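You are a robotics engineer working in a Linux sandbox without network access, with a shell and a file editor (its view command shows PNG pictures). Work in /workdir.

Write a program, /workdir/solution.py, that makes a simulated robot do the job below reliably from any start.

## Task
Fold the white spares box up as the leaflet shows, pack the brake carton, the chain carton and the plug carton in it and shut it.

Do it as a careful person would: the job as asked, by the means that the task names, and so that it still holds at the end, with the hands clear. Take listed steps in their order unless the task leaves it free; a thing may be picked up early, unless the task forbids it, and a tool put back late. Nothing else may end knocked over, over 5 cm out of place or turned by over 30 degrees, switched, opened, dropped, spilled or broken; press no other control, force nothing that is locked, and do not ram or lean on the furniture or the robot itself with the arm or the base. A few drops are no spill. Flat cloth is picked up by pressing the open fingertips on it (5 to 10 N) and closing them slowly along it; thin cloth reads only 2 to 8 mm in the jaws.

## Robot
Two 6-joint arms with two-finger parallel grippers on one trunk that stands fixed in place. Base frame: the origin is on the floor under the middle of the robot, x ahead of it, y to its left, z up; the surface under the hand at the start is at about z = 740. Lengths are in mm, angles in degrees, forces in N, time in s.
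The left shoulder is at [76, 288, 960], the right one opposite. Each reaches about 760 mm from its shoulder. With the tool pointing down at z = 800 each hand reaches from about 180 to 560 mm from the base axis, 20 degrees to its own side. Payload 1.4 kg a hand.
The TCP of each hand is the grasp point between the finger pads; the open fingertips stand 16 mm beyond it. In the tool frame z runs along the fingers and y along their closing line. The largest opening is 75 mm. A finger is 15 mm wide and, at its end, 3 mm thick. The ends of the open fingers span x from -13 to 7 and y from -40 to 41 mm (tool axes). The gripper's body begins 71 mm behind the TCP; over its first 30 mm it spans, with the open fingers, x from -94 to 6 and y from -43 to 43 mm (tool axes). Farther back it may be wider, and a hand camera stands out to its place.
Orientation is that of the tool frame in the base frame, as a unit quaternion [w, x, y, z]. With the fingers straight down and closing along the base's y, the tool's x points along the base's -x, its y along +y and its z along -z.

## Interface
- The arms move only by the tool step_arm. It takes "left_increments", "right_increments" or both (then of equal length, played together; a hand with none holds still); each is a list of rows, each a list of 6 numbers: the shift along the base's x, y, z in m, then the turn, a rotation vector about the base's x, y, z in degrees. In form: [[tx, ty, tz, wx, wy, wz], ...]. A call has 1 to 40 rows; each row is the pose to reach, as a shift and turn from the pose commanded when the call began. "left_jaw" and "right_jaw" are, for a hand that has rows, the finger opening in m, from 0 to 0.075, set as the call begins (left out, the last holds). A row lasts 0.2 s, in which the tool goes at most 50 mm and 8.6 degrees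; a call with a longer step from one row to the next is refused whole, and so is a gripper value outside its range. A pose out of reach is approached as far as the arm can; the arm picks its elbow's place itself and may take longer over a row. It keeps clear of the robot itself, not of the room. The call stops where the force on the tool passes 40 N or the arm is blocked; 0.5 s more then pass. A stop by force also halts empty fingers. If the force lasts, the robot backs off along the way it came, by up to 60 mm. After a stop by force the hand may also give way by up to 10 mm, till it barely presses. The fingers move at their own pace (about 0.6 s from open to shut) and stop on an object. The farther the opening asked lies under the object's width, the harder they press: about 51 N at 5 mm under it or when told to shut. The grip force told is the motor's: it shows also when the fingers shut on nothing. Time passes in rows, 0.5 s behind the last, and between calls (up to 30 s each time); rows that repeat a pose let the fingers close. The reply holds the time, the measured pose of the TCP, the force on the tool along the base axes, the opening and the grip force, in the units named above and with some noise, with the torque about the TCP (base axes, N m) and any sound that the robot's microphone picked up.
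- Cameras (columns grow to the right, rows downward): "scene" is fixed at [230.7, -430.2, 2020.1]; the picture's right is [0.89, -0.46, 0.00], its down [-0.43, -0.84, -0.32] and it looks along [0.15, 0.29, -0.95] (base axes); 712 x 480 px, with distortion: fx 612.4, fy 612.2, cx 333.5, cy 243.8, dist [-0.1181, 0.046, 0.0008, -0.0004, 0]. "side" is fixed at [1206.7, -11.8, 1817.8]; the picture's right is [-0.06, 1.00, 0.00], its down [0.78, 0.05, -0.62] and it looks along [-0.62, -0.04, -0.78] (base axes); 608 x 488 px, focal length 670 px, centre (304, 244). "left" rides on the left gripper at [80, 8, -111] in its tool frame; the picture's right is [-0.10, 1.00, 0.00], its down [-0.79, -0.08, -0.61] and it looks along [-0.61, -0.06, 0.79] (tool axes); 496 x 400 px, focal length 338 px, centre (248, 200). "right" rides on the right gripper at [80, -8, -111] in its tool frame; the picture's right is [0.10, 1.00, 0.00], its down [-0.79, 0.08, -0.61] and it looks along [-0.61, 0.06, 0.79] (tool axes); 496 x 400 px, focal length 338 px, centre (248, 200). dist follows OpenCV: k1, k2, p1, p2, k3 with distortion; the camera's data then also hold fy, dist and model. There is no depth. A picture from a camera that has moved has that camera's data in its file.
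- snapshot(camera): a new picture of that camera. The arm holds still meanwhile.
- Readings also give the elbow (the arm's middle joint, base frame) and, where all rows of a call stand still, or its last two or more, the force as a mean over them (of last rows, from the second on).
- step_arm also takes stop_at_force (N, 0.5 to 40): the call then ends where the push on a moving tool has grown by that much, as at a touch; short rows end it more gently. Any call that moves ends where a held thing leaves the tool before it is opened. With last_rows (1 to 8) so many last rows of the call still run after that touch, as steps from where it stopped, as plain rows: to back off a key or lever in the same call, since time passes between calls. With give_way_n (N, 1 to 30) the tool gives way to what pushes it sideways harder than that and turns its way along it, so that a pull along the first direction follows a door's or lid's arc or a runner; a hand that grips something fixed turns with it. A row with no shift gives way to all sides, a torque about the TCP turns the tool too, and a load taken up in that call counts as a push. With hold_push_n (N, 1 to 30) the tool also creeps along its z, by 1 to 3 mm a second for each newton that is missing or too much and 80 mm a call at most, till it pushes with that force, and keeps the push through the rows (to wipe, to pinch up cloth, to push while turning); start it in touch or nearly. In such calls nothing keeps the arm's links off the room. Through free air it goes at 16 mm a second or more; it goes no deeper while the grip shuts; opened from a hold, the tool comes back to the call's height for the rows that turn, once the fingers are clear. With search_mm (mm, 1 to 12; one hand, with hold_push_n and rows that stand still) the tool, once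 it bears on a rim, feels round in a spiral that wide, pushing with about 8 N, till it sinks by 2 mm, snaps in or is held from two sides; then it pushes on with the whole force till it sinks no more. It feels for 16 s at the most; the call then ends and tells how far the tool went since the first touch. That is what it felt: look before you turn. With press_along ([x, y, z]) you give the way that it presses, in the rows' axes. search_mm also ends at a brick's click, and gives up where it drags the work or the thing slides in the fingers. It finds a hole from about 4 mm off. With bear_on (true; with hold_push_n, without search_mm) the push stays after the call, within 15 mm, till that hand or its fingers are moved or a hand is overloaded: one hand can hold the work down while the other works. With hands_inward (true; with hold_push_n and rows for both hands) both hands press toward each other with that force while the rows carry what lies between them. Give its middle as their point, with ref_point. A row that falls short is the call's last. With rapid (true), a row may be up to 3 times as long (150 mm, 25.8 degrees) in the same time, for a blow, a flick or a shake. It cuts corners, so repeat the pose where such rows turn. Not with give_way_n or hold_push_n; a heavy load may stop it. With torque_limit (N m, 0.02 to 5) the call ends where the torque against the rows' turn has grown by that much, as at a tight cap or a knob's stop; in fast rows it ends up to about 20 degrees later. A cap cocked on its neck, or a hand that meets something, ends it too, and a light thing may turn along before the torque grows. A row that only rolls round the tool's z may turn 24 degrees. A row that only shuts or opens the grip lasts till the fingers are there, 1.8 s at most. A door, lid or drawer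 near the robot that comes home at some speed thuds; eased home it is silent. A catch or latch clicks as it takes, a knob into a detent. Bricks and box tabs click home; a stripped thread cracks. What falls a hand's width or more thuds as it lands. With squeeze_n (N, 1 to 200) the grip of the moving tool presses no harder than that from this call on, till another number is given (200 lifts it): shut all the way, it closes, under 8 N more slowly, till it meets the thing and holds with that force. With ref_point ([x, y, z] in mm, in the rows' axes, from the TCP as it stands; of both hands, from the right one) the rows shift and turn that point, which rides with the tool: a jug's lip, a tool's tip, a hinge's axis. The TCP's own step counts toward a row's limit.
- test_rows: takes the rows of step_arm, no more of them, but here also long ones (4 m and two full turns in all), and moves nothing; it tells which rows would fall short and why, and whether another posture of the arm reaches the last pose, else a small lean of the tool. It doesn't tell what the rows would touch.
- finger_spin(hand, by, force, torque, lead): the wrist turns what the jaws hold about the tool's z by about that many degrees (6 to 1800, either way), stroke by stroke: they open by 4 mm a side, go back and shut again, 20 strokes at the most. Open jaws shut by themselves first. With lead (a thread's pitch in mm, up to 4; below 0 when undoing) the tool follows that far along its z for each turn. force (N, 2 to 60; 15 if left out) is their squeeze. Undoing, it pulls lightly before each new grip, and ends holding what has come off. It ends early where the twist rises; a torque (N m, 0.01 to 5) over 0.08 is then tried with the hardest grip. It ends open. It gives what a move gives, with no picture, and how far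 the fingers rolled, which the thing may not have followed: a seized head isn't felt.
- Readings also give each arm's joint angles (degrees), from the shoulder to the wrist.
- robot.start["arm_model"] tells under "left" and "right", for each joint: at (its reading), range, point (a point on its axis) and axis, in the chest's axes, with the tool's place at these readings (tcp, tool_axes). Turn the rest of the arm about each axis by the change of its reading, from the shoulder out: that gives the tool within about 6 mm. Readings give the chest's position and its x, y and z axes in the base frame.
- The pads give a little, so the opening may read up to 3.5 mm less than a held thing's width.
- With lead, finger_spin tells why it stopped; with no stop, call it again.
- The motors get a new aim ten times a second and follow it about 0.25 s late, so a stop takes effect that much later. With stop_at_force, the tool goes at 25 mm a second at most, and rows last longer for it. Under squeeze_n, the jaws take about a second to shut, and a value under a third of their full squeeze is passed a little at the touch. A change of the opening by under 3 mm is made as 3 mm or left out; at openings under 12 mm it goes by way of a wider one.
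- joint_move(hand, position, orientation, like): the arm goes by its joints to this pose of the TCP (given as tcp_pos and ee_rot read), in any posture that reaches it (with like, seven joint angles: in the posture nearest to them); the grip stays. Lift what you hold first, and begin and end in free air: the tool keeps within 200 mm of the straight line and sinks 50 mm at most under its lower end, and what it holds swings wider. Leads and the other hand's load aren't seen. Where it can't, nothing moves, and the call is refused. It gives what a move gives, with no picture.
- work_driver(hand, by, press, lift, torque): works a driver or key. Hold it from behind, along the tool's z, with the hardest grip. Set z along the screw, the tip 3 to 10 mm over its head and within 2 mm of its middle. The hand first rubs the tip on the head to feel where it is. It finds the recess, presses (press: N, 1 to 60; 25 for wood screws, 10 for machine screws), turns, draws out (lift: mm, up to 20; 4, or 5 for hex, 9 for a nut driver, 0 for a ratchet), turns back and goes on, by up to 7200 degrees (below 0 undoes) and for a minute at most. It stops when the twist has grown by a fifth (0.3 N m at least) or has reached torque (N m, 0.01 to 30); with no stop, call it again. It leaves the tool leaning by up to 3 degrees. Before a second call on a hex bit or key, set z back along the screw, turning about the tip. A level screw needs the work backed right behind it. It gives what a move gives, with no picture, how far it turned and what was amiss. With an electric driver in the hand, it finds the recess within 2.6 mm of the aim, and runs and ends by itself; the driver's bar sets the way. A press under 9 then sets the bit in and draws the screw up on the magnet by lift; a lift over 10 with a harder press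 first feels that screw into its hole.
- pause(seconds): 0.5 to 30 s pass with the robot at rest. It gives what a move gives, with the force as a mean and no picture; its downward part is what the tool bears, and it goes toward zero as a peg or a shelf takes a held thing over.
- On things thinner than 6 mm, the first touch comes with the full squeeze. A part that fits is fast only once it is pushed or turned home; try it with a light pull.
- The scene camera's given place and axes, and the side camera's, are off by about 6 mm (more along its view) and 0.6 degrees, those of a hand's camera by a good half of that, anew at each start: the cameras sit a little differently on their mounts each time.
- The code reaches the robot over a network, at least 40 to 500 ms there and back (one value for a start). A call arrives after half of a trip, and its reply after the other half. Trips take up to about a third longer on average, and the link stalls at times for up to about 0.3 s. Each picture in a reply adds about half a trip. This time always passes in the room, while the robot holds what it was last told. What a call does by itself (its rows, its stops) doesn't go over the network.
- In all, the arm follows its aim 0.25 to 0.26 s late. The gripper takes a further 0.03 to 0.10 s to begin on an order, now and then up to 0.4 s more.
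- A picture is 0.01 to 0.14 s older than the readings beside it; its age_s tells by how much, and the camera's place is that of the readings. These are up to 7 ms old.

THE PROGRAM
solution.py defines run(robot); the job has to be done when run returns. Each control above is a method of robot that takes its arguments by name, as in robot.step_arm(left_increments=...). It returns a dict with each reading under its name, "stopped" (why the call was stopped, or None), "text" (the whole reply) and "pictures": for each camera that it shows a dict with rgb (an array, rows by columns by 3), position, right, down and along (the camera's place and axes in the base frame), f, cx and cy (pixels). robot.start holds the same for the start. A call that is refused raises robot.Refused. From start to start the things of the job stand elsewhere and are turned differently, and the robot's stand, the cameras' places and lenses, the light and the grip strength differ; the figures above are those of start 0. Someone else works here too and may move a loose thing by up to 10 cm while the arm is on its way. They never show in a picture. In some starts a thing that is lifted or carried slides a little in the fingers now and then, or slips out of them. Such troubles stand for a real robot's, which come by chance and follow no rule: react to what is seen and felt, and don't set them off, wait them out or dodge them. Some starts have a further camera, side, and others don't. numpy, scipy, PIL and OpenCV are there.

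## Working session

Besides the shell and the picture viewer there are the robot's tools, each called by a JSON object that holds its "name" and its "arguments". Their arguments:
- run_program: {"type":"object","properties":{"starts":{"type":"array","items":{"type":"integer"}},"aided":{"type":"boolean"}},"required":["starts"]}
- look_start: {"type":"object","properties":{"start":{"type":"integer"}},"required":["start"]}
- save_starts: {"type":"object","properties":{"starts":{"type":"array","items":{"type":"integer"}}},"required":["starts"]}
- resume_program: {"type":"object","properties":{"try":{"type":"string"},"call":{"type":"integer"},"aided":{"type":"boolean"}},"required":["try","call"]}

Start 0 reads:
clock: 0.0
left_tcp_pos: [322.9, 80.8, 953.4]
left_ee_rot: [-0.003, 0.002, 1.0, 0.0]
left_contact_force: [-0.2, -0.1, 0.1]
left_ft_torque: [0.03, -0.01, -0.03]
left_width: 75.0
left_gripper_force: 0.1
left_joint angles: [35.5, 23.7, 0.0, 82.0, 74.6, 89.8, 35.2]
left_elbow: [163.1, 227.0, 1202.1]
right_tcp_pos: [345.6, -190.4, 953.1]
right_ee_rot: [0.0, -0.003, 1.0, 0.003]
right_contact_force: [-0.8, 0.1, 0.0]
right_ft_torque: [0.04, -0.02, 0.0]
right_width: 75.0
right_gripper_force: 0.0
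right_joint angles: [18.3, 16.6, 0.0, 91.6, 71.6, 89.7, 18.0]
right_elbow: [150.1, -270.0, 1213.0]
chest position: [-0.0, 0.2, 960.1]
chest axes: [[1.0, -0.0002, 0.0], [0.0002, 1.0, 0.0], [0.0, 0.0, 1.0]]
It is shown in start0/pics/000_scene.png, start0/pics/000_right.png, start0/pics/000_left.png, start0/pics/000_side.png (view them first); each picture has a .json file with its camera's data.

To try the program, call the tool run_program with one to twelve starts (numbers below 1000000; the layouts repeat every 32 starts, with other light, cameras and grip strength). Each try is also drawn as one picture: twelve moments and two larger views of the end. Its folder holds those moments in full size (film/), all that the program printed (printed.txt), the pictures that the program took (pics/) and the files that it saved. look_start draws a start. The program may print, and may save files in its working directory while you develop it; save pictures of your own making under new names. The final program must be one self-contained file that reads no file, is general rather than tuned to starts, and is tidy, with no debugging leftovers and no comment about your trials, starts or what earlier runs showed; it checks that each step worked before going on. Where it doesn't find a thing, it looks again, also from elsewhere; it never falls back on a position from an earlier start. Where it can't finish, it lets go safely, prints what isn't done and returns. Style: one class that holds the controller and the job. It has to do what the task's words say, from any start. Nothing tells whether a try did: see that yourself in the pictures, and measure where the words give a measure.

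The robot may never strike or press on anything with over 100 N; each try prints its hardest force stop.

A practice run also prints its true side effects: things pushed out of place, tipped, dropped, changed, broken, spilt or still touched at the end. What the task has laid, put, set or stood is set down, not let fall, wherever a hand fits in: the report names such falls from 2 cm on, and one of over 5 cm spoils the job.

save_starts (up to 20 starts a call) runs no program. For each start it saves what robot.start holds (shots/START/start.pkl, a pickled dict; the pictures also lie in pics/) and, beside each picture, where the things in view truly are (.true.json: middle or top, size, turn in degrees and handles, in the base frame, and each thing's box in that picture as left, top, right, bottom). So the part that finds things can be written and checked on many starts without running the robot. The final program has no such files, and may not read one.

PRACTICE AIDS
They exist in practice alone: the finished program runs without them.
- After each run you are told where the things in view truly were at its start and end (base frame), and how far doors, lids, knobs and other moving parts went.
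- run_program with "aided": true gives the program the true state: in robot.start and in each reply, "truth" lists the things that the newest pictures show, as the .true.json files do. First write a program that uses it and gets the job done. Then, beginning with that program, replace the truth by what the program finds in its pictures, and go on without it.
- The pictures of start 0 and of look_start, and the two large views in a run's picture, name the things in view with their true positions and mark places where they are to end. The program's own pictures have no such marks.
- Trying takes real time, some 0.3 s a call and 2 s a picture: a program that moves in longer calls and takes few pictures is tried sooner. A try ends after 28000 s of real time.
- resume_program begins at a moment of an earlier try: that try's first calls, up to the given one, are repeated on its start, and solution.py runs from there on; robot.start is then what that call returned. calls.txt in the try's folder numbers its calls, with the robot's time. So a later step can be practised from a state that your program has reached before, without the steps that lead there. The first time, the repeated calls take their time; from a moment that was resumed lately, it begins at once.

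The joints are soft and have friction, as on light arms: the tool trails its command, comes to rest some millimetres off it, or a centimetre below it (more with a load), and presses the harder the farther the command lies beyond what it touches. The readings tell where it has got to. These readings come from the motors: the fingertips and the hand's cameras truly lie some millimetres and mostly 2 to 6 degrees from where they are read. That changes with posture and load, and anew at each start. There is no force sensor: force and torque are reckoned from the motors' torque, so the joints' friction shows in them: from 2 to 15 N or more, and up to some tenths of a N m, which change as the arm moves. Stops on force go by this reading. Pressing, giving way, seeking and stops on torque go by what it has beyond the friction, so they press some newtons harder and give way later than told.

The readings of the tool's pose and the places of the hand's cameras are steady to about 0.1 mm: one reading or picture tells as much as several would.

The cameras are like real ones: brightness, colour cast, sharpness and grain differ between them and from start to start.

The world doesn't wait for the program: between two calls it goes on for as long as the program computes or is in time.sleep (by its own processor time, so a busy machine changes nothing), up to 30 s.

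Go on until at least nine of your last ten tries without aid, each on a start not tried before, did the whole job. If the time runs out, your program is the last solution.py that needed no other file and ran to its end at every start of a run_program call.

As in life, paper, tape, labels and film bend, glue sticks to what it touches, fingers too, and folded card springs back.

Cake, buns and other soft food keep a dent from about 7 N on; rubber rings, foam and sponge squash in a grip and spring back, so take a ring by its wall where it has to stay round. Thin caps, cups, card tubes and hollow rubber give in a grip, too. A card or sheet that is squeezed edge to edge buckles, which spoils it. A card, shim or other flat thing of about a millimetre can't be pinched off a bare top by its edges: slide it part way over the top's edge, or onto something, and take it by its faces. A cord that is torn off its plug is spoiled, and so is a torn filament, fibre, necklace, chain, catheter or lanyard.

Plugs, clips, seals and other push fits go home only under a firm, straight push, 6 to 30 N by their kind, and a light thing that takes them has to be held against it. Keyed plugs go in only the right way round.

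```bash
cd /workdir; ls -laR . | head -50; nproc; free -g; python3 -c "import numpy, scipy, cv2, PIL; print(numpy.__version__, scipy.__version__, cv2.__version__, PIL.__version__)"
```

```text
.:
total 16
drwxr-xr-x  4 agent agent 4096 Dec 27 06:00 .
drwxr-xr-x 22 root  root  4096 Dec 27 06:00 ..
drwxr-xr-x  2 agent agent 4096 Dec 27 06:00 pics
drwxr-xr-x  3 agent agent 4096 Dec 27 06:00 start0

./pics:
total 8
drwxr-xr-x 2 agent agent 4096 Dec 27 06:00 .
drwxr-xr-x 4 agent agent 4096 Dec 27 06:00 ..

./start0:
total 12
drwxr-xr-x 3 agent agent 4096 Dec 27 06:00 .
drwxr-xr-x 4 agent agent 4096 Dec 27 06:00 ..
drwxr-xr-x 2 agent agent 4096 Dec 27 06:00 pics

./start0/pics:
total 1644
drwxr-xr-x 2 agent agent   4096 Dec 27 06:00 .
drwxr-xr-x 3 agent agent   4096 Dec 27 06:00 ..
-rw-r--r-- 1 agent agent    195 Jan  1  1970 000_left.json
-rw-r--r-- 1 agent agent 279219 Jan  1  1970 000_left.png
-rw-r--r-- 1 agent agent    195 Jan  1  1970 000_right.json
-rw-r--r-- 1 agent agent 279854 Jan  1  1970 000_right.png
-rw-r--r-- 1 agent agent    273 Jan  1  1970 000_scene.json
-rw-r--r-- 1 agent agent 592618 Jan  1  1970 000_scene.png
-rw-r--r-- 1 agent agent    195 Jan  1  1970 000_side.json
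-rw-r--r-- 1 agent agent 498474 Jan  1  1970 000_side.png
2
               total        used        free      shared  buff/cache   available
Mem:               3           0           3           0           0           3
Swap:              0           0           0
2.3.5 1.16.1 4.12.0 12.3.0
```

View /workdir/start0/pics/000_scene.png

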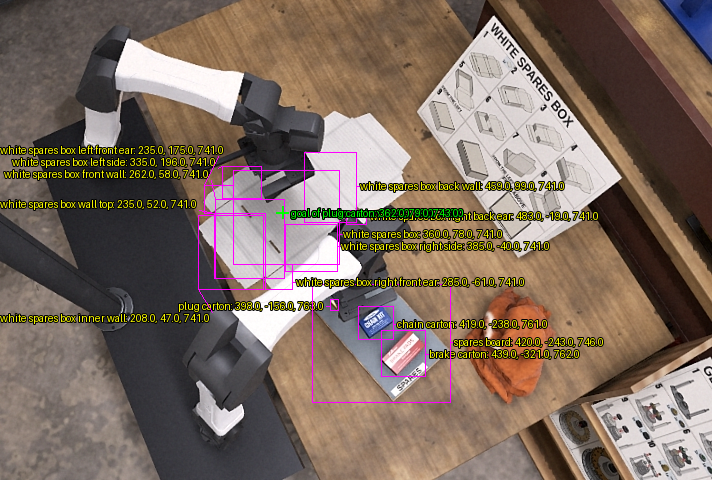

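View /workdir/start0/pics/000_side.png

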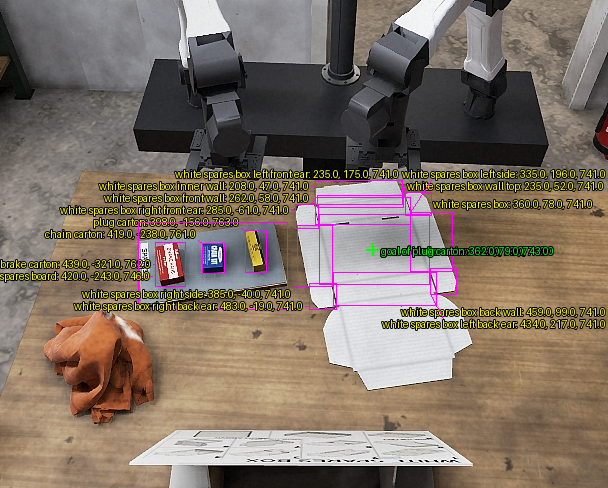

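View /workdir/start0/pics/000_left.png

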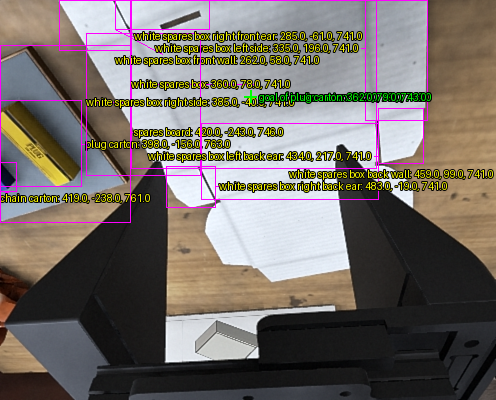

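View /workdir/start0/pics/000_right.png

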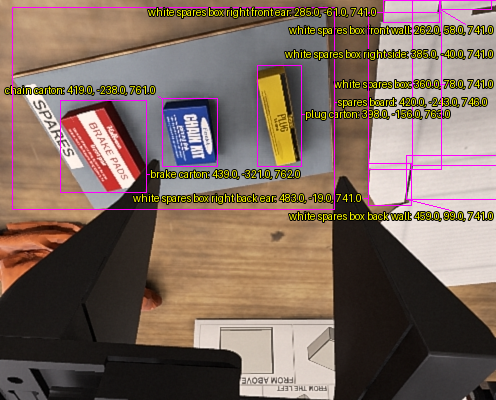

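{"name": "save_starts", "arguments": {"starts": [0,1,2,3,4,5,6,7,8,9,10,11,12,13,14,15]}}

```text
shots/0: start.pkl, pics/000_scene.true.json, pics/000_right.true.json, pics/000_left.true.json, pics/000_side.true.json
shots/1: start.pkl, pics/000_scene.true.json, pics/000_right.true.json, pics/000_left.true.json, pics/000_side.true.json
shots/2: start.pkl, pics/000_scene.true.json, pics/000_right.true.json, pics/000_left.true.json, pics/000_side.true.json
shots/3: start.pkl, pics/000_scene.true.json, pics/000_right.true.json, pics/000_left.true.json, pics/000_side.true.json
shots/4: start.pkl, pics/000_scene.true.json, pics/000_right.true.json, pics/000_left.true.json, pics/000_side.true.json
shots/5: start.pkl, pics/000_scene.true.json, pics/000_right.true.json, pics/000_left.true.json, pics/000_side.true.json
shots/6: start.pkl, pics/000_scene.true.json, pics/000_right.true.json, pics/000_left.true.json, pics/000_side.true.json
shots/7: start.pkl, pics/000_scene.true.json, pics/000_right.true.json, pics/000_left.true.json, pics/000_side.true.json
shots/8: start.pkl, pics/000_scene.true.json, pics/000_right.true.json, pics/000_left.true.json, pics/000_side.true.json
shots/9: start.pkl, pics/000_scene.true.json, pics/000_right.true.json, pics/000_left.true.json, pics/000_side.true.json
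shots/10: start.pkl, pics/000_scene.true.json, pics/000_right.true.json, pics/000_left.true.json, pics/000_side.true.json
shots/11: start.pkl, pics/000_scene.true.json, pics/000_right.true.json, pics/000_left.true.json, pics/000_side.true.json
shots/12: start.pkl, pics/000_scene.true.json, pics/000_right.true.json, pics/000_left.true.json, pics/000_side.true.json
shots/13: start.pkl, pics/000_scene.true.json, pics/000_right.true.json, pics/000_left.true.json, pics/000_side.true.json
shots/14: start.pkl, pics/000_scene.true.json, pics/000_right.true.json, pics/000_left.true.json, pics/000_side.true.json
shots/15: start.pkl, pics/000_scene.true.json, pics/000_right.true.json, pics/000_left.true.json, pics/000_side.true.json
```

```bash
cd /workdir; cat start0/pics/*.json; ls -R shots | head -40
```

```text
{"position": [243.0, 89.5, 1065.8], "right": [0.1022, 0.9948, -0.0019], "down": [0.7892, -0.08, 0.6089], "along": [0.6055, -0.0637, -0.7933], "f": 338.3, "cx": 248.0, "cy": 200.0, "age_s": 0.104}{"position": [264.9, -198.6, 1063.0], "right": [-0.1032, 0.9946, 0.005], "down": [0.7854, 0.0784, 0.614], "along": [0.6103, 0.0672, -0.7893], "f": 338.3, "cx": 248.0, "cy": 200.0, "age_s": 0.083}{"position": [230.7, -430.2, 2020.1], "right": [0.8901, -0.4558, 0.0], "down": [-0.4312, -0.842, -0.3243], "along": [0.1478, 0.2886, -0.946], "f": 612.4, "cx": 333.5, "cy": 243.8, "fy": 612.2, "dist": [-0.1181, 0.046, 0.0008, -0.0004, 0], "model": "radial", "age_s": 0.094}{"position": [1206.7, -11.8, 1817.8], "right": [-0.0592, 0.9982, 0.0], "down": [0.7824, 0.0464, -0.6211], "along": [-0.62, -0.0367, -0.7838], "f": 670.4, "cx": 304.0, "cy": 244.0, "age_s": 0.077}shots:
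0
1
10
11
12
13
14
15
2
3
4
5
6
7
8
9

shots/0:
pics
start.pkl

shots/0/pics:
000_left.json
000_left.png
000_left.true.json
000_right.json
000_right.png
000_right.true.json
000_scene.json
000_scene.png
000_scene.true.json
000_side.json
000_side.png
000_side.true.json

shots/1:
pics
start.pkl
```

```bash
cd /workdir; cat shots/0/pics/000_side.true.json; echo; python3 -c "
import pickle
s=pickle.load(open('shots/0/start.pkl','rb'))
for k,v in s.items():
    if k=='pictures':
        for c,p in v.items(): print(c,{a:(b if a!='rgb' else b.shape) for a,b in p.items()})
    else: print(k,v)
"
```

```text
{"time_s": 0.0, "things": [{"name": "white spares box", "centre": [360.0, 78.0, 741.0], "size": [193.0, 153.0, 3.0], "yaw": -78.0, "tilt": 0, "foot_top_z": [740.0, 743.0], "box": [319, 214, 429, 284]}, {"name": "brake carton", "centre": [439.0, -321.0, 762.0], "size": [85.0, 45.0, 20.0], "yaw": 18.0, "tilt": 0, "foot_top_z": [752.0, 772.0], "box": [155, 242, 185, 286]}, {"name": "white spares box inside", "top": [362.0, 79.0, 743.0], "size": [166.0, 116.0], "yaw": -78.0}, {"name": "chain carton", "centre": [419.0, -238.0, 761.0], "size": [60.0, 40.0, 18.0], "yaw": 8.0, "tilt": 0, "foot_top_z": [752.0, 770.0], "box": [202, 243, 224, 273]}, {"name": "plug carton", "centre": [398.0, -156.0, 763.0], "size": [88.0, 24.0, 22.0], "yaw": 17.0, "tilt": 0, "foot_top_z": [752.0, 774.0], "box": [245, 230, 266, 272]}, {"name": "white spares box front wall", "centre": [262.0, 58.0, 741.0], "moves": "turns", "axis": [-0.2, 0.98, 0.0], "pivot": [285.0, 63.0, 741.0], "now": -0.0, "shut_open": [90.0, 0.0], "box": [315, 197, 410, 224]}, {"name": "spares board", "centre": [420.0, -243.0, 746.0], "size": [160.0, 280.0, 12.0], "yaw": 14.0, "tilt": 0, "foot_top_z": [740.0, 752.0], "box": [138, 222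, 287, 309]}, {"name": "white spares box wall top", "centre": [235.0, 52.0, 741.0], "moves": "turns", "axis": [-0.2, 0.98, 0.0], "pivot": [238.0, 53.0, 741.0], "now": -0.0, "shut_open": [90.0, 0.0], "box": [317, 195, 403, 207]}, {"name": "white spares box inner wall", "centre": [208.0, 47.0, 741.0], "handles": [[193.0, 43.0, 741.0]], "moves": "turns", "axis": [-0.2, 0.98, 0.0], "pivot": [232.0, 51.0, 741.0], "now": 0.0, "shut_open": [90.0, 0.0], "box": [315, 180, 402, 204]}, {"name": "white spares box left side", "centre": [335.0, 196.0, 741.0], "moves": "turns", "axis": [0.98, 0.2, 0.0], "pivot": [340.0, 173.0, 741.0], "now": 0.0, "shut_open": [90.0, 0.0], "box": [410, 212, 452, 271]}, {"name": "white spares box right side", "centre": [385.0, -40.0, 741.0], "moves": "turns", "axis": [-0.98, -0.2, 0.0], "pivot": [380.0, -16.0, 741.0], "now": 0.0, "shut_open": [90.0, 0.0], "box": [297, 225, 332, 286]}, {"name": "white spares box left front ear", "centre": [235.0, 175.0, 741.0], "handles": [[215.0, 161.0, 741.0]], "moves": "turns", "axis": [-0.2, 0.98, 0.0], "pivot": [264.0, 182.0, 741.0], "now": -0.0, "shut_open": [90.0, 0.0], "box": [405, 192, 431, 215]}, {"name": "white spares box right front ear", "centre": [285.0, -61.0, 741.0], "handles": [[261.0, -61.0, 741.0]], "moves": "turns", "axis": [-0.2, 0.98, 0.0], "pivot": [313.0, -55.0, 741.0], "now": -0.0, "shut_open": [90.0, 0.0], "box": [295, 204, 318, 228]}, {"name": "white spares box back wall", "centre": [459.0, 99.0, 741.0], "moves": "turns", "axis": [0.2, -0.98, 0.0], "pivot": [435.0, 94.0, 741.0], "now": -0.0, "shut_open": [90.0, 0.0], "box": [333, 272, 436, 305]}, {"name": "white spares box left back ear", "centre": [434.0, 217.0, 741.0], "handles": [[456.0, 212.0, 741.0]], "moves": "turns", "axis": [0.2, -0.98,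 0.0], "pivot": [407.0, 212.0, 741.0], "now": 0.0, "shut_open": [90.0, 0.0], "box": [430, 268, 456, 294]}, {"name": "white spares box right back ear", "centre": [483.0, -19.0, 741.0], "handles": [[502.0, -11.0, 741.0]], "moves": "turns", "axis": [0.2, -0.98, 0.0], "pivot": [457.0, -25.0, 741.0], "now": 0.0, "shut_open": [90.0, 0.0], "box": [309, 283, 336, 309]}]}
stopped None
text clock: 0.0
left_tcp_pos: [322.9, 80.8, 953.4]
left_ee_rot: [-0.003, 0.002, 1.0, 0.0]
left_contact_force: [-0.2, -0.1, 0.1]
left_ft_torque: [0.03, -0.01, -0.03]
left_width: 75.0
left_gripper_force: 0.1
left_joint angles: [35.5, 23.7, 0.0, 82.0, 74.6, 89.8, 35.2]
left_elbow: [163.1, 227.0, 1202.1]
right_tcp_pos: [345.6, -190.4, 953.1]
right_ee_rot: [0.0, -0.003, 1.0, 0.003]
right_contact_force: [-0.8, 0.1, 0.0]
right_ft_torque: [0.04, -0.02, 0.0]
right_width: 75.0
right_gripper_force: 0.0
right_joint angles: [18.3, 16.6, 0.0, 91.6, 71.6, 89.7, 18.0]
right_elbow: [150.1, -270.0, 1213.0]
chest position: [-0.0, 0.2, 960.1]
chest axes: [[1.0, -0.0002, 0.0], [0.0002, 1.0, 0.0], [0.0, 0.0, 1.0]]
clock 0.0
left_tcp_pos [322.9, 80.8, 953.4]
left_ee_rot [-0.003, 0.002, 1.0, 0.0]
left_contact_force [-0.2, -0.1, 0.1]
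left_ft_torque [0.03, -0.01, -0.03]
left_width 75.0
left_gripper_force 0.1
left_joint angles [35.5, 23.7, 0.0, 82.0, 74.6, 89.8, 35.2]
left_elbow [163.1, 227.0, 1202.1]
right_tcp_pos [345.6, -190.4, 953.1]
right_ee_rot [0.0, -0.003, 1.0, 0.003]
right_contact_force [-0.8, 0.1, 0.0]
right_ft_torque [0.04, -0.02, 0.0]
right_width 75.0
right_gripper_force 0.0
right_joint angles [18.3, 16.6, 0.0, 91.6, 71.6, 89.7, 18.0]
right_elbow [150.1, -270.0, 1213.0]
chest position [-0.0, 0.2, 960.1]
chest axes [[1.0, -0.0002, 0.0], [0.0002, 1.0, 0.0], [0.0, 0.0, 1.0]]
scene {'position': array([ 230.7, -430.2, 2020.1]), 'right': array([ 0.8901, -0.4558,  0.    ]), 'down': array([-0.4312, -0.842 , -0.3243]), 'along': array([ 0.1478,  0.2886, -0.946 ]), 'f': 612.4, 'cx': 333.5, 'cy': 243.8, 'fy': 612.2, 'dist': array([-0.1181,  0.046 ,  0.0008, -0.0004,  0.    ]), 'model': 'radial', 'age_s': 0.094, 'rgb': (480, 712, 3)}
right {'position': array([ 264.9, -198.6, 1063. ]), 'right': array([-0.1032,  0.9946,  0.005 ]), 'down': array([0.7854, 0.0784, 0.614 ]), 'along': array([ 0.6103,  0.0672, -0.7893]), 'f': 338.3, 'cx': 248.0, 'cy': 200.0, 'age_s': 0.083, 'rgb': (400, 496, 3)}
left {'position': array([ 243. ,   89.5, 1065.8]), 'right': array([ 0.1022,  0.9948, -0.0019]), 'down': array([ 0.7892, -0.08  ,  0.6089]), 'along': array([ 0.6055, -0.0637, -0.7933]), 'f': 338.3, 'cx': 248.0, 'cy': 200.0, 'age_s': 0.104, 'rgb': (400, 496, 3)}
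side {'position': array([1206.7,  -11.8, 1817.8]), 'right': array([-0.0592,  0.9982,  0.    ]), 'down': array([ 0.7824,  0.0464, -0.6211]), 'along': array([-0.62  , -0.0367, -0.7838]), 'f': 670.4, 'cx': 304.0, 'cy': 244.0, 'age_s': 0.077, 'rgb': (488, 608, 3)}
arm_model {'left': {'at': [35.47, 23.71, 0.0, 81.96, 74.58, 89.81, 35.22], 'range': [[-148.0, 173.0], [-88.0, 118.0], [0.0, 0.0], [2.0, 175.0], [-88.0, 88.0], [2.0, 178.0], [-118.0, 118.0]], 'point': [[60.0, 300.0, -40.9], [76.3, 288.4, 0.0], [76.3, 288.4, 0.0], [162.7, 226.8, 241.7], [368.0, 80.5, 233.3], [399.9, 57.8, 159.1], [367.6, 80.7, 124.0]], 'axis': [[0.0, 0.0, -1.0], [0.5803, 0.8144, 0.0], [0.0, 0.0, 0.0], [0.5803, 0.8144, 0.0], [0.5803, 0.8144, 0.0], [0.8144, -0.5803, -0.0044], [0.0055, 0.0002, 1.0]], 'slides': [False, False, False, False, False, False, False], 'tcp': [322.9, 80.8, -6.7], 'tool_axes': [[-1.0, 0.0045, 0.0055], [0.0045, 1.0, -0.0002], [-0.0055, -0.0002, -1.0]]}, 'right': {'at': [18.3, 16.59, 0.0, 91.65, 71.62, 89.67, 17.95], 'range': [[-148.0, 173.0], [-88.0, 118.0], [0.0, 0.0], [2.0, 175.0], [-88.0, 88.0], [2.0, 178.0], [-118.0, 118.0]], 'point': [[60.0, -300.0, -40.9], [79.0, -293.7, 0.0], [79.0, -293.7, 0.0], [150.5, -270.0, 253.0], [389.3, -191.1, 233.3], [427.0, -178.6, 159.4], [389.5, -190.8, 124.0]], 'axis': [[0.0, 0.0, 1.0], [-0.314, 0.9494, 0.0], [0.0, 0.0, 0.0], [-0.314, 0.9494, 0.0], [-0.314, 0.9494, 0.0], [-0.9494, -0.314, -0.0025], [0.0006, 0.0063, -1.0]], 'slides': [False, False, False, False, False, False, False], 'tcp': [345.6, -190.2, -7.0], 'tool_axes': [[-1.0, -0.0061, -0.0006], [-0.0061, 1.0, 0.0063], [0.0006, 0.0063, -1.0]]}}
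```

```bash
cd /workdir; python3 -c "
import cv2
for c in ['scene','side']:
    im=cv2.imread(f'shots/0/pics/000_{c}.png')
    cv2.imwrite(f'/tmp/{c}2.png',cv2.resize(im,None,fx=2,fy=2,interpolation=cv2.INTER_CUBIC))
"
```

```text
(no output)
```

View /tmp/scene2.png

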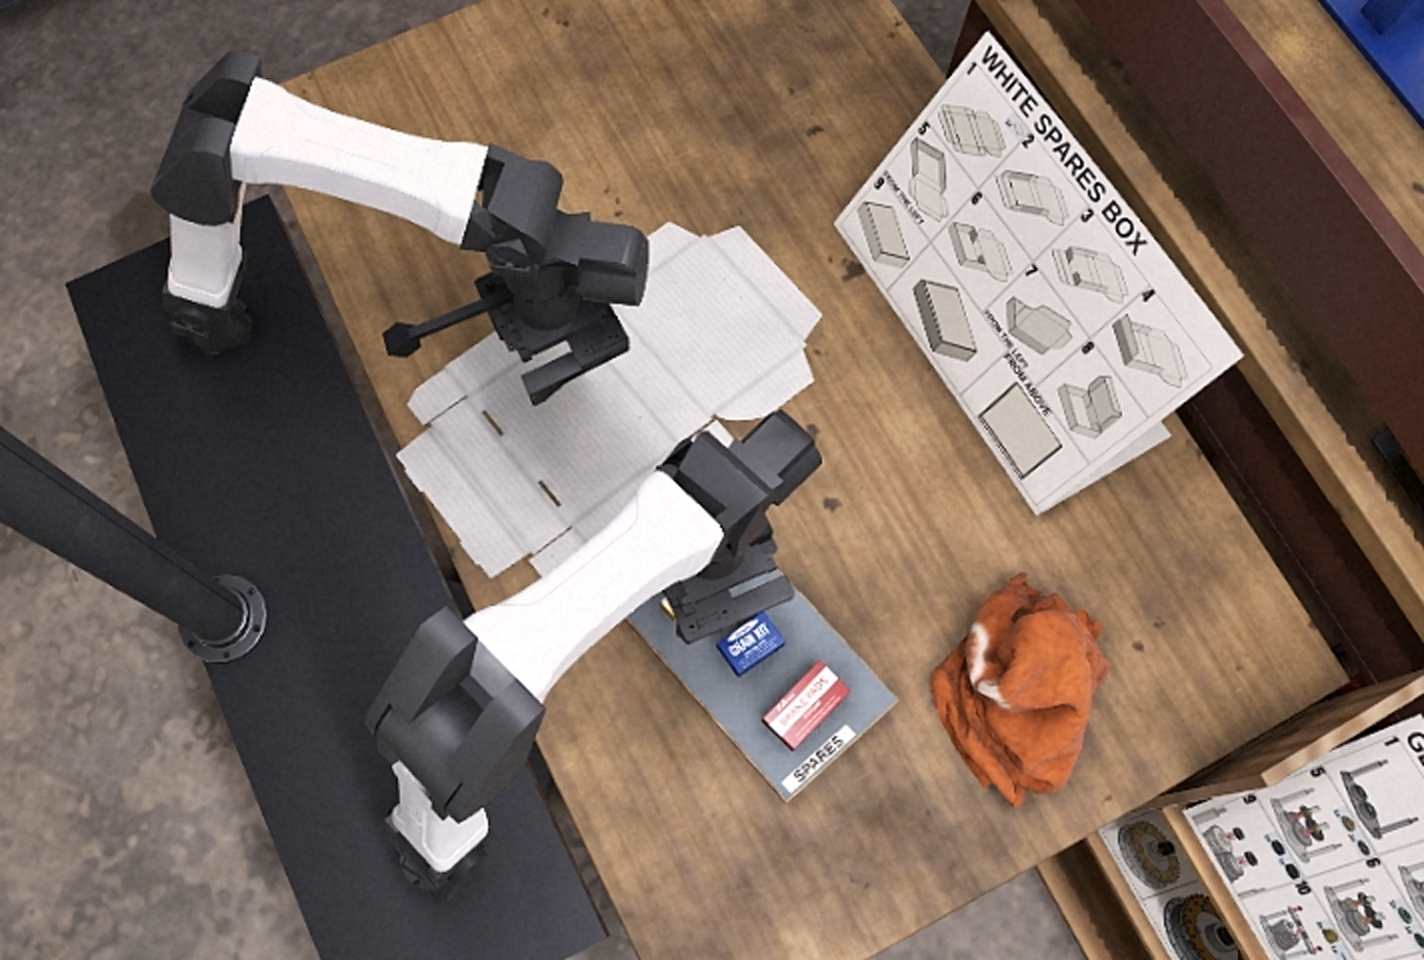

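View /tmp/side2.png

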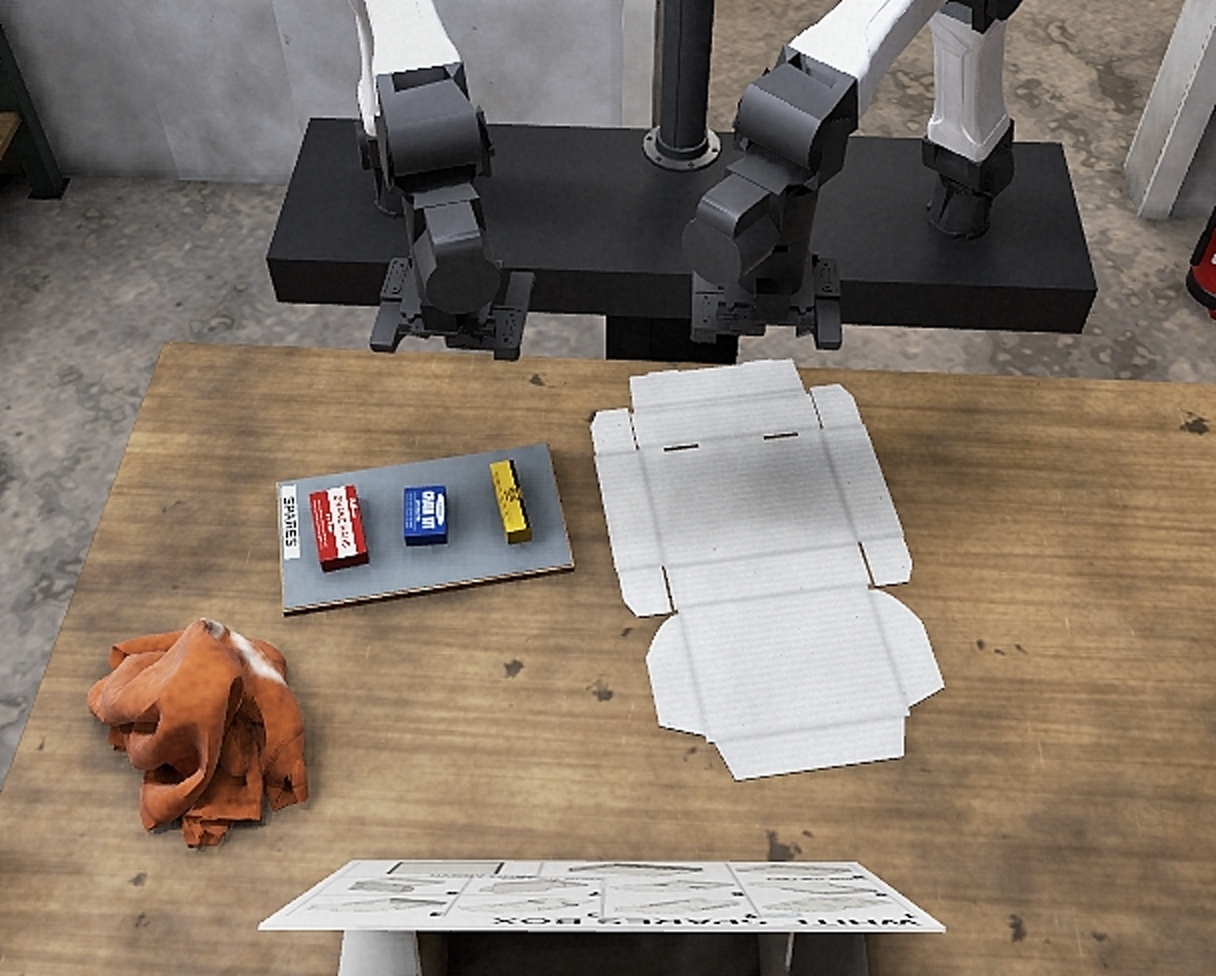

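```bash
cd /workdir; python3 -c "
import cv2, numpy as np, json, os
ims=[]
for s in range(16):
    im=cv2.imread(f'shots/{s}/pics/000_scene.png')
    im=cv2.resize(im,(534,360),interpolation=cv2.INTER_AREA)
    cv2.putText(im,str(s),(5,25),0,0.9,(0,255,255),2)
    ims.append(im)
for k in range(2):
    a=ims[k*8:k*8+8]+[np.zeros_like(ims[0])]
    cv2.imwrite(f'/tmp/m{k}.png',np.vstack([np.hstack(a[i*3:i*3+3]) for i in range(3)]))
for s in range(16):
    T={}
    for c in ['scene','side','left','right']:
        p=f'shots/{s}/pics/000_{c}.true.json'
        if os.path.exists(p):
            for t in json.load(open(p))['things']: T[t['name']]=t
    print(s,[ (n,t.get('centre'),t.get('size'),t.get('yaw')) for n,t in T.items() if 'size' in t and 'inside' not in n], [n for n in T if 'lid' in n or 'flap' in n])
"
```

```text
0 [('white spares box', [360.0, 78.0, 741.0], [193.0, 153.0, 3.0], -78.0), ('brake carton', [439.0, -321.0, 762.0], [85.0, 45.0, 20.0], 18.0), ('chain carton', [419.0, -238.0, 761.0], [60.0, 40.0, 18.0], 8.0), ('plug carton', [398.0, -156.0, 763.0], [88.0, 24.0, 22.0], 17.0), ('spares board', [420.0, -243.0, 746.0], [160.0, 280.0, 12.0], 14.0)] []
1 [('white spares box', [372.0, 7.0, 741.0], [193.0, 153.0, 3.0], -69.0), ('brake carton', [491.0, -249.0, 762.0], [85.0, 45.0, 20.0], 115.0), ('chain carton', [412.0, -280.0, 761.0], [60.0, 40.0, 18.0], 105.0), ('plug carton', [333.0, -311.0, 763.0], [88.0, 24.0, 22.0], 114.0), ('spares board', [416.0, -278.0, 746.0], [160.0, 280.0, 12.0], 111.0)] []
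2 [('white spares box', [465.0, 160.0, 741.0], [193.0, 153.0, 3.0], 10.0), ('brake carton', [467.0, -183.0, 762.0], [85.0, 45.0, 20.0], 175.0), ('chain carton', [453.0, -267.0, 761.0], [60.0, 40.0, 18.0], 165.0), ('plug carton', [440.0, -351.0, 763.0], [88.0, 24.0, 22.0], 174.0), ('spares board', [454.0, -262.0, 746.0], [160.0, 280.0, 12.0], 171.0)] ['white spares box left lid wing']
3 [('white spares box', [378.0, 221.0, 741.0], [193.0, 153.0, 3.0], -81.0), ('brake carton', [335.0, -71.0, 762.0], [85.0, 45.0, 20.0], 163.0), ('chain carton', [304.0, -150.0, 761.0], [60.0, 40.0, 18.0], 153.0), ('plug carton', [274.0, -230.0, 763.0], [88.0, 24.0, 22.0], 162.0), ('spares board', [306.0, -146.0, 746.0], [160.0, 280.0, 12.0], 159.0)] []
4 [('white spares box', [410.0, 186.0, 741.0], [193.0, 153.0, 3.0], -98.0), ('brake carton', [234.0, -101.0, 762.0], [85.0, 45.0, 20.0], -72.0), ('chain carton', [316.0, -80.0, 761.0], [60.0, 40.0, 18.0], -82.0), ('plug carton', [399.0, -60.0, 763.0], [88.0, 24.0, 22.0], -73.0), ('spares board', [311.0, -82.0, 746.0], [160.0, 280.0, 12.0], -76.0)] []
5 [('white spares box', [323.0, 16.0, 741.0], [193.0, 153.0, 3.0], -61.0), ('brake carton', [493.0, -229.0, 762.0], [85.0, 45.0, 20.0], 107.0), ('chain carton', [410.0, -248.0, 761.0], [60.0, 40.0, 18.0], 97.0), ('plug carton', [328.0, -267.0, 763.0], [88.0, 24.0, 22.0], 106.0), ('spares board', [415.0, -247.0, 746.0], [160.0, 280.0, 12.0], 103.0)] []
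6 [('white spares box', [421.0, 162.0, 741.0], [193.0, 153.0, 3.0], -1.0), ('brake carton', [388.0, -184.0, 762.0], [85.0, 45.0, 20.0], -77.0), ('chain carton', [472.0, -171.0, 761.0], [60.0, 40.0, 18.0], -87.0), ('plug carton', [556.0, -158.0, 763.0], [88.0, 24.0, 22.0], -78.0)] ['white spares box left lid wing', 'white spares box lid']
7 [('white spares box', [420.0, 172.0, 741.0], [193.0, 153.0, 3.0], -46.0), ('brake carton', [503.0, -249.0, 762.0], [85.0, 45.0, 20.0], 1.0), ('chain carton', [507.0, -164.0, 761.0], [60.0, 40.0, 18.0], -9.0), ('plug carton', [512.0, -79.0, 763.0], [88.0, 24.0, 22.0], 0.0)] ['white spares box left lid wing']
8 [('white spares box', [479.0, 205.0, 741.0], [193.0, 153.0, 3.0], 26.0), ('brake carton', [319.0, -93.0, 762.0], [85.0, 45.0, 20.0], -158.0), ('chain carton', [346.0, -174.0, 761.0], [60.0, 40.0, 18.0], -168.0), ('plug carton', [372.0, -255.0, 763.0], [88.0, 24.0, 22.0], -159.0), ('spares board', [344.0, -169.0, 746.0], [160.0, 280.0, 12.0], -162.0)] ['white spares box left lid wing', 'white spares box lid']
9 [('white spares box', [482.0, 96.0, 741.0], [193.0, 153.0, 3.0], -1.0), ('brake carton', [531.0, -230.0, 762.0], [85.0, 45.0, 20.0], 107.0), ('chain carton', [449.0, -250.0, 761.0], [60.0, 40.0, 18.0], 97.0), ('plug carton', [366.0, -269.0, 763.0], [88.0, 24.0, 22.0], 106.0), ('spares board', [454.0, -248.0, 746.0], [160.0, 280.0, 12.0], 103.0)] ['white spares box left lid wing', 'white spares box lid']
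10 [('white spares box', [342.0, 161.0, 741.0], [193.0, 153.0, 3.0], -107.0), ('brake carton', [395.0, -137.0, 762.0], [85.0, 45.0, 20.0], 169.0), ('chain carton', [373.0, -219.0, 761.0], [60.0, 40.0, 18.0], 159.0), ('plug carton', [350.0, -301.0, 763.0], [88.0, 24.0, 22.0], 168.0), ('spares board', [374.0, -214.0, 746.0], [160.0, 280.0, 12.0], 165.0)] ['white spares box right lid wing']
11 [('white spares box', [428.0, 51.0, 741.0], [193.0, 153.0, 3.0], -55.0), ('brake carton', [548.0, -276.0, 762.0], [85.0, 45.0, 20.0], 86.0), ('chain carton', [464.0, -264.0, 761.0], [60.0, 40.0, 18.0], 76.0), ('plug carton', [380.0, -251.0, 763.0], [88.0, 24.0, 22.0], 85.0)] ['white spares box left lid wing']
12 [('white spares box', [373.0, 265.0, 741.0], [193.0, 153.0, 3.0], -105.0), ('brake carton', [340.0, -69.0, 762.0], [85.0, 45.0, 20.0], -99.0), ('chain carton', [423.0, -88.0, 761.0], [60.0, 40.0, 18.0], -109.0), ('plug carton', [506.0, -107.0, 763.0], [88.0, 24.0, 22.0], -100.0)] ['white spares box lid']
13 [('white spares box', [397.0, 111.0, 741.0], [193.0, 153.0, 3.0], -88.0), ('brake carton', [489.0, -150.0, 762.0], [85.0, 45.0, 20.0], 101.0), ('chain carton', [405.0, -161.0, 761.0], [60.0, 40.0, 18.0], 91.0), ('plug carton', [321.0, -171.0, 763.0], [88.0, 24.0, 22.0], 100.0)] ['white spares box lid']
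14 [('white spares box', [390.0, 134.0, 741.0], [193.0, 153.0, 3.0], -60.0), ('brake carton', [452.0, -107.0, 762.0], [85.0, 45.0, 20.0], 125.0), ('chain carton', [379.0, -150.0, 761.0], [60.0, 40.0, 18.0], 115.0), ('plug carton', [306.0, -194.0, 763.0], [88.0, 24.0, 22.0], 124.0), ('spares board', [384.0, -148.0, 746.0], [160.0, 280.0, 12.0], 121.0)] []
15 [('white spares box', [362.0, 111.0, 741.0], [193.0, 153.0, 3.0], -99.0), ('brake carton', [515.0, -139.0, 762.0], [85.0, 45.0, 20.0], 180.0), ('chain carton', [509.0, -224.0, 761.0], [60.0, 40.0, 18.0], 170.0), ('plug carton', [503.0, -309.0, 763.0], [88.0, 24.0, 22.0], 179.0)] ['white spares box lid']
```

View /tmp/m0.png

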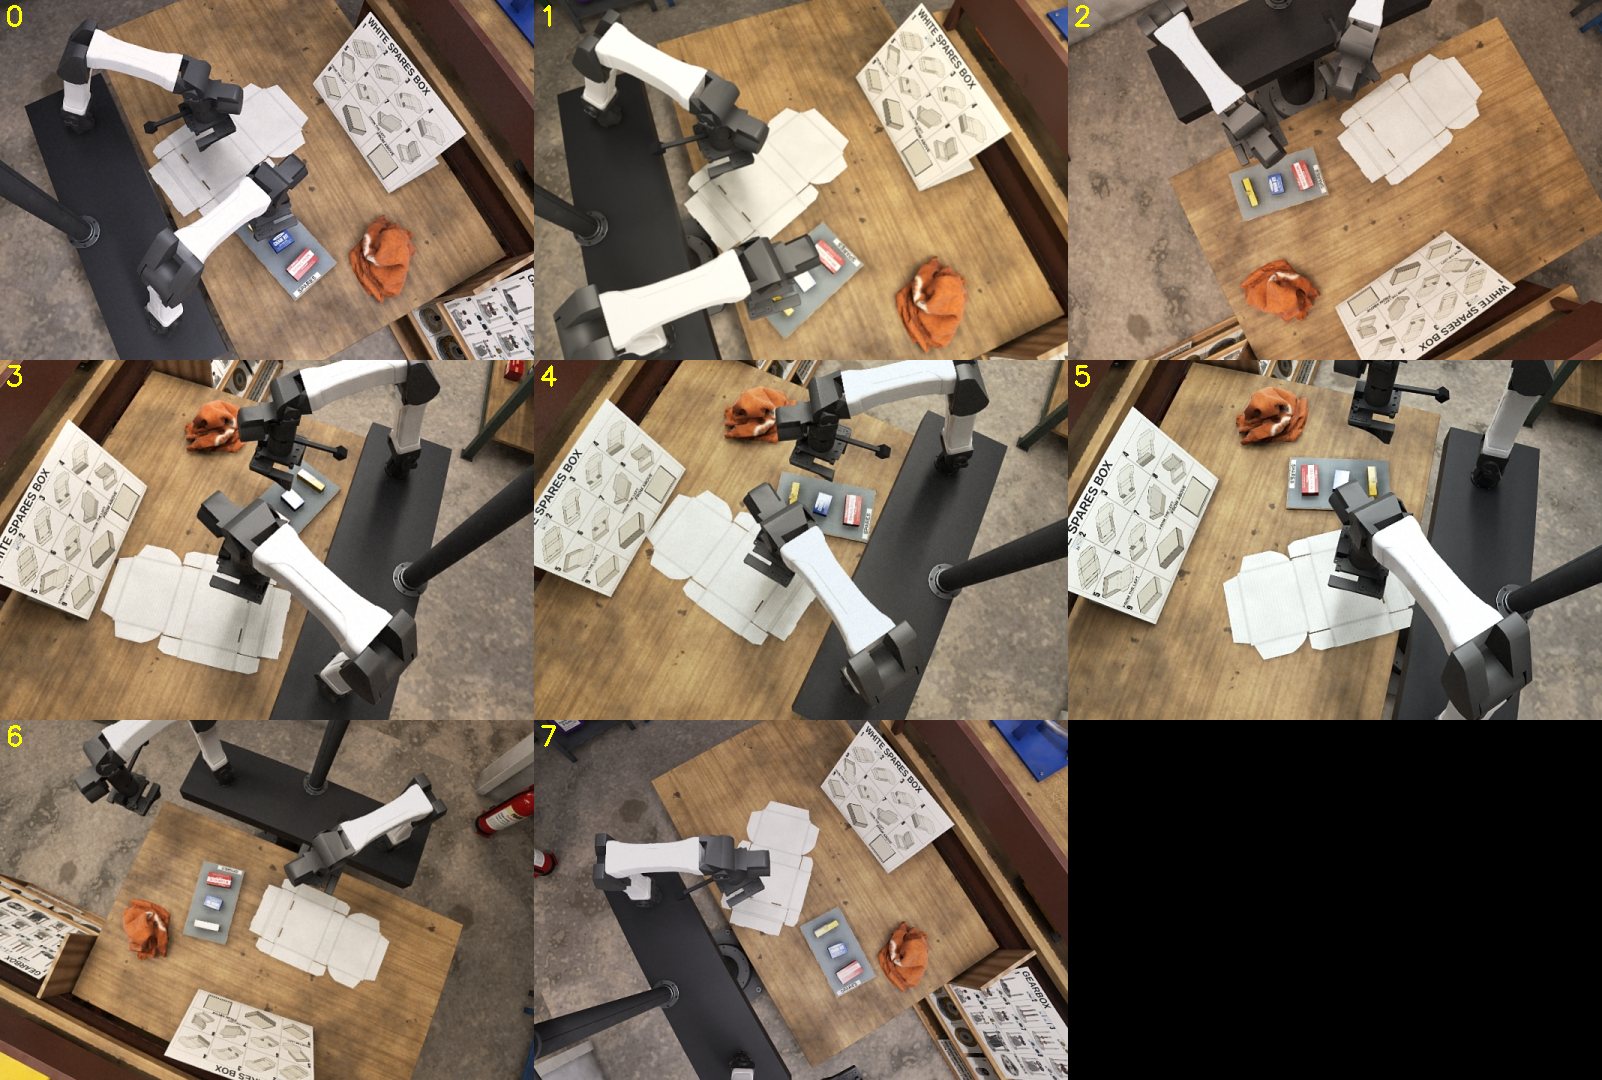

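View /tmp/m1.png

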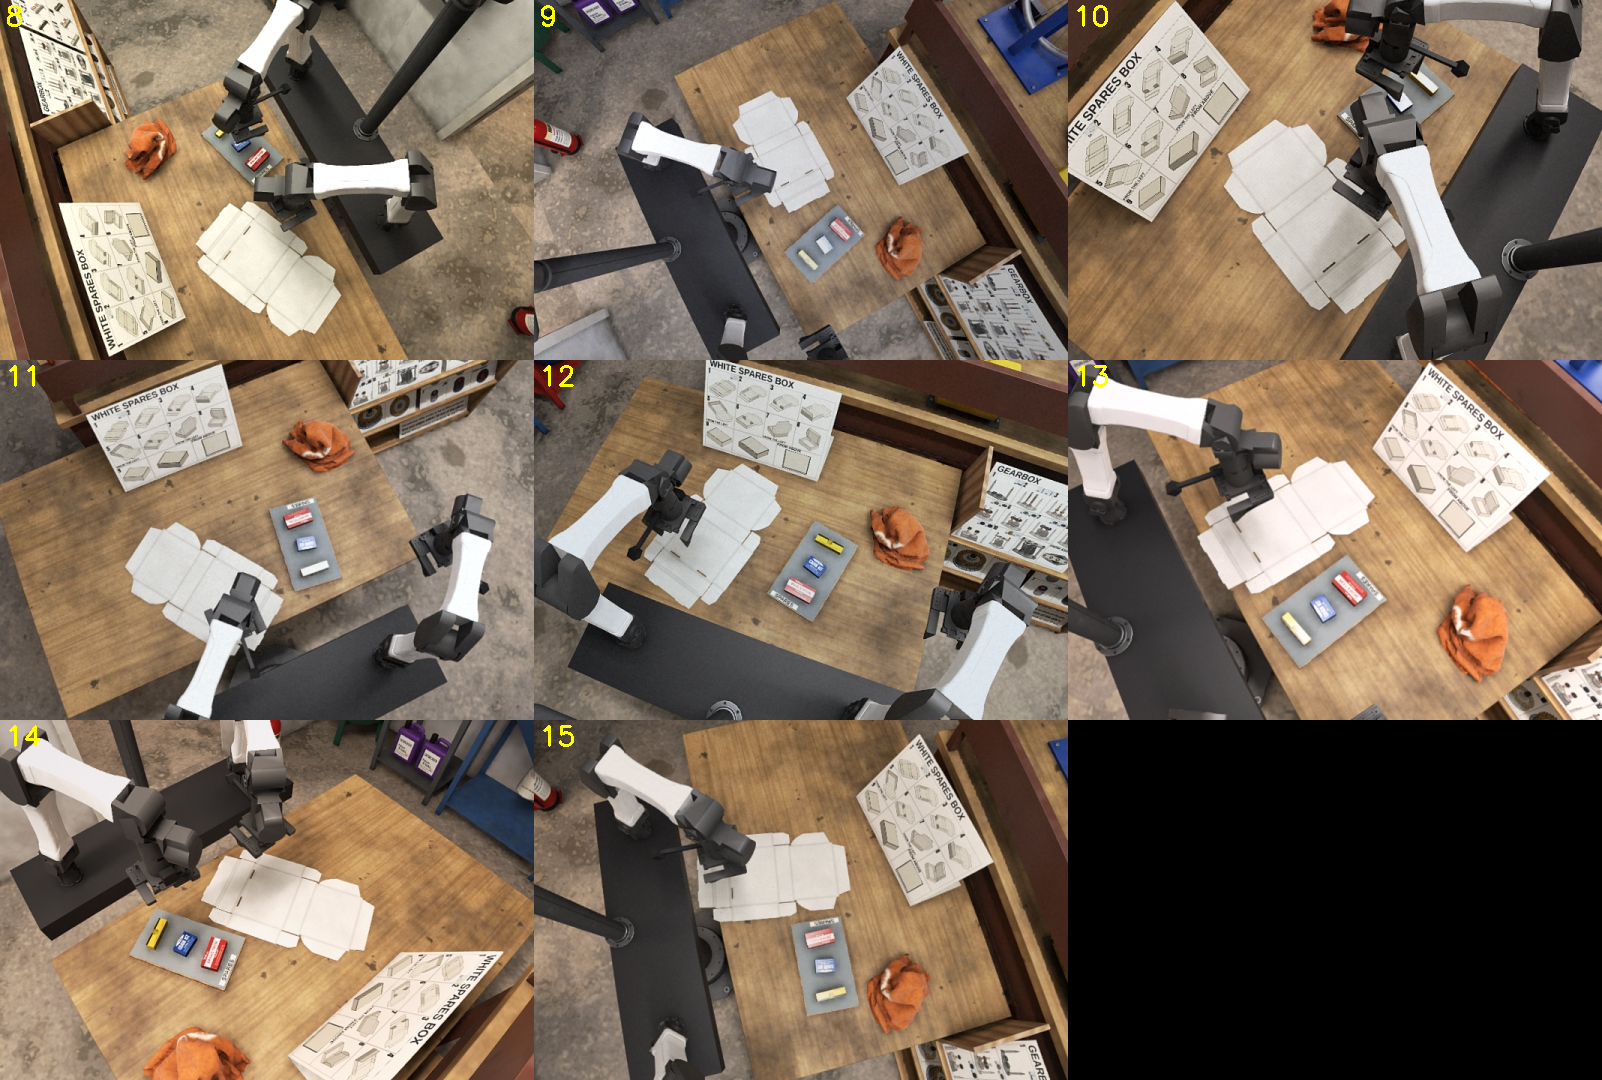

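{"name": "save_starts", "arguments": {"starts": [16,17,18,19,20,21,22,23,24,25,26,27,28,29,30,31]}}

```text
shots/16: start.pkl, pics/000_scene.true.json, pics/000_right.true.json, pics/000_left.true.json, pics/000_side.true.json
shots/17: start.pkl, pics/000_scene.true.json, pics/000_right.true.json, pics/000_left.true.json, pics/000_side.true.json
shots/18: start.pkl, pics/000_scene.true.json, pics/000_right.true.json, pics/000_left.true.json, pics/000_side.true.json
shots/19: start.pkl, pics/000_scene.true.json, pics/000_right.true.json, pics/000_left.true.json, pics/000_side.true.json
shots/20: start.pkl, pics/000_scene.true.json, pics/000_right.true.json, pics/000_left.true.json, pics/000_side.true.json
shots/21: start.pkl, pics/000_scene.true.json, pics/000_right.true.json, pics/000_left.true.json, pics/000_side.true.json
shots/22: start.pkl, pics/000_scene.true.json, pics/000_right.true.json, pics/000_left.true.json, pics/000_side.true.json
shots/23: start.pkl, pics/000_scene.true.json, pics/000_right.true.json, pics/000_left.true.json, pics/000_side.true.json
shots/24: start.pkl, pics/000_scene.true.json, pics/000_right.true.json, pics/000_left.true.json, pics/000_side.true.json
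shots/25: start.pkl, pics/000_scene.true.json, pics/000_right.true.json, pics/000_left.true.json, pics/000_side.true.json
shots/26: start.pkl, pics/000_scene.true.json, pics/000_right.true.json, pics/000_left.true.json, pics/000_side.true.json
shots/27: start.pkl, pics/000_scene.true.json, pics/000_right.true.json, pics/000_left.true.json, pics/000_side.true.json
shots/28: start.pkl, pics/000_scene.true.json, pics/000_right.true.json, pics/000_left.true.json, pics/000_side.true.json
shots/29: start.pkl, pics/000_scene.true.json, pics/000_right.true.json, pics/000_left.true.json, pics/000_side.true.json
shots/30: start.pkl, pics/000_scene.true.json, pics/000_right.true.json, pics/000_left.true.json, pics/000_side.true.json
shots/31: start.pkl, pics/000_scene.true.json, pics/000_right.true.json, pics/000_left.true.json, pics/000_side.true.json
```

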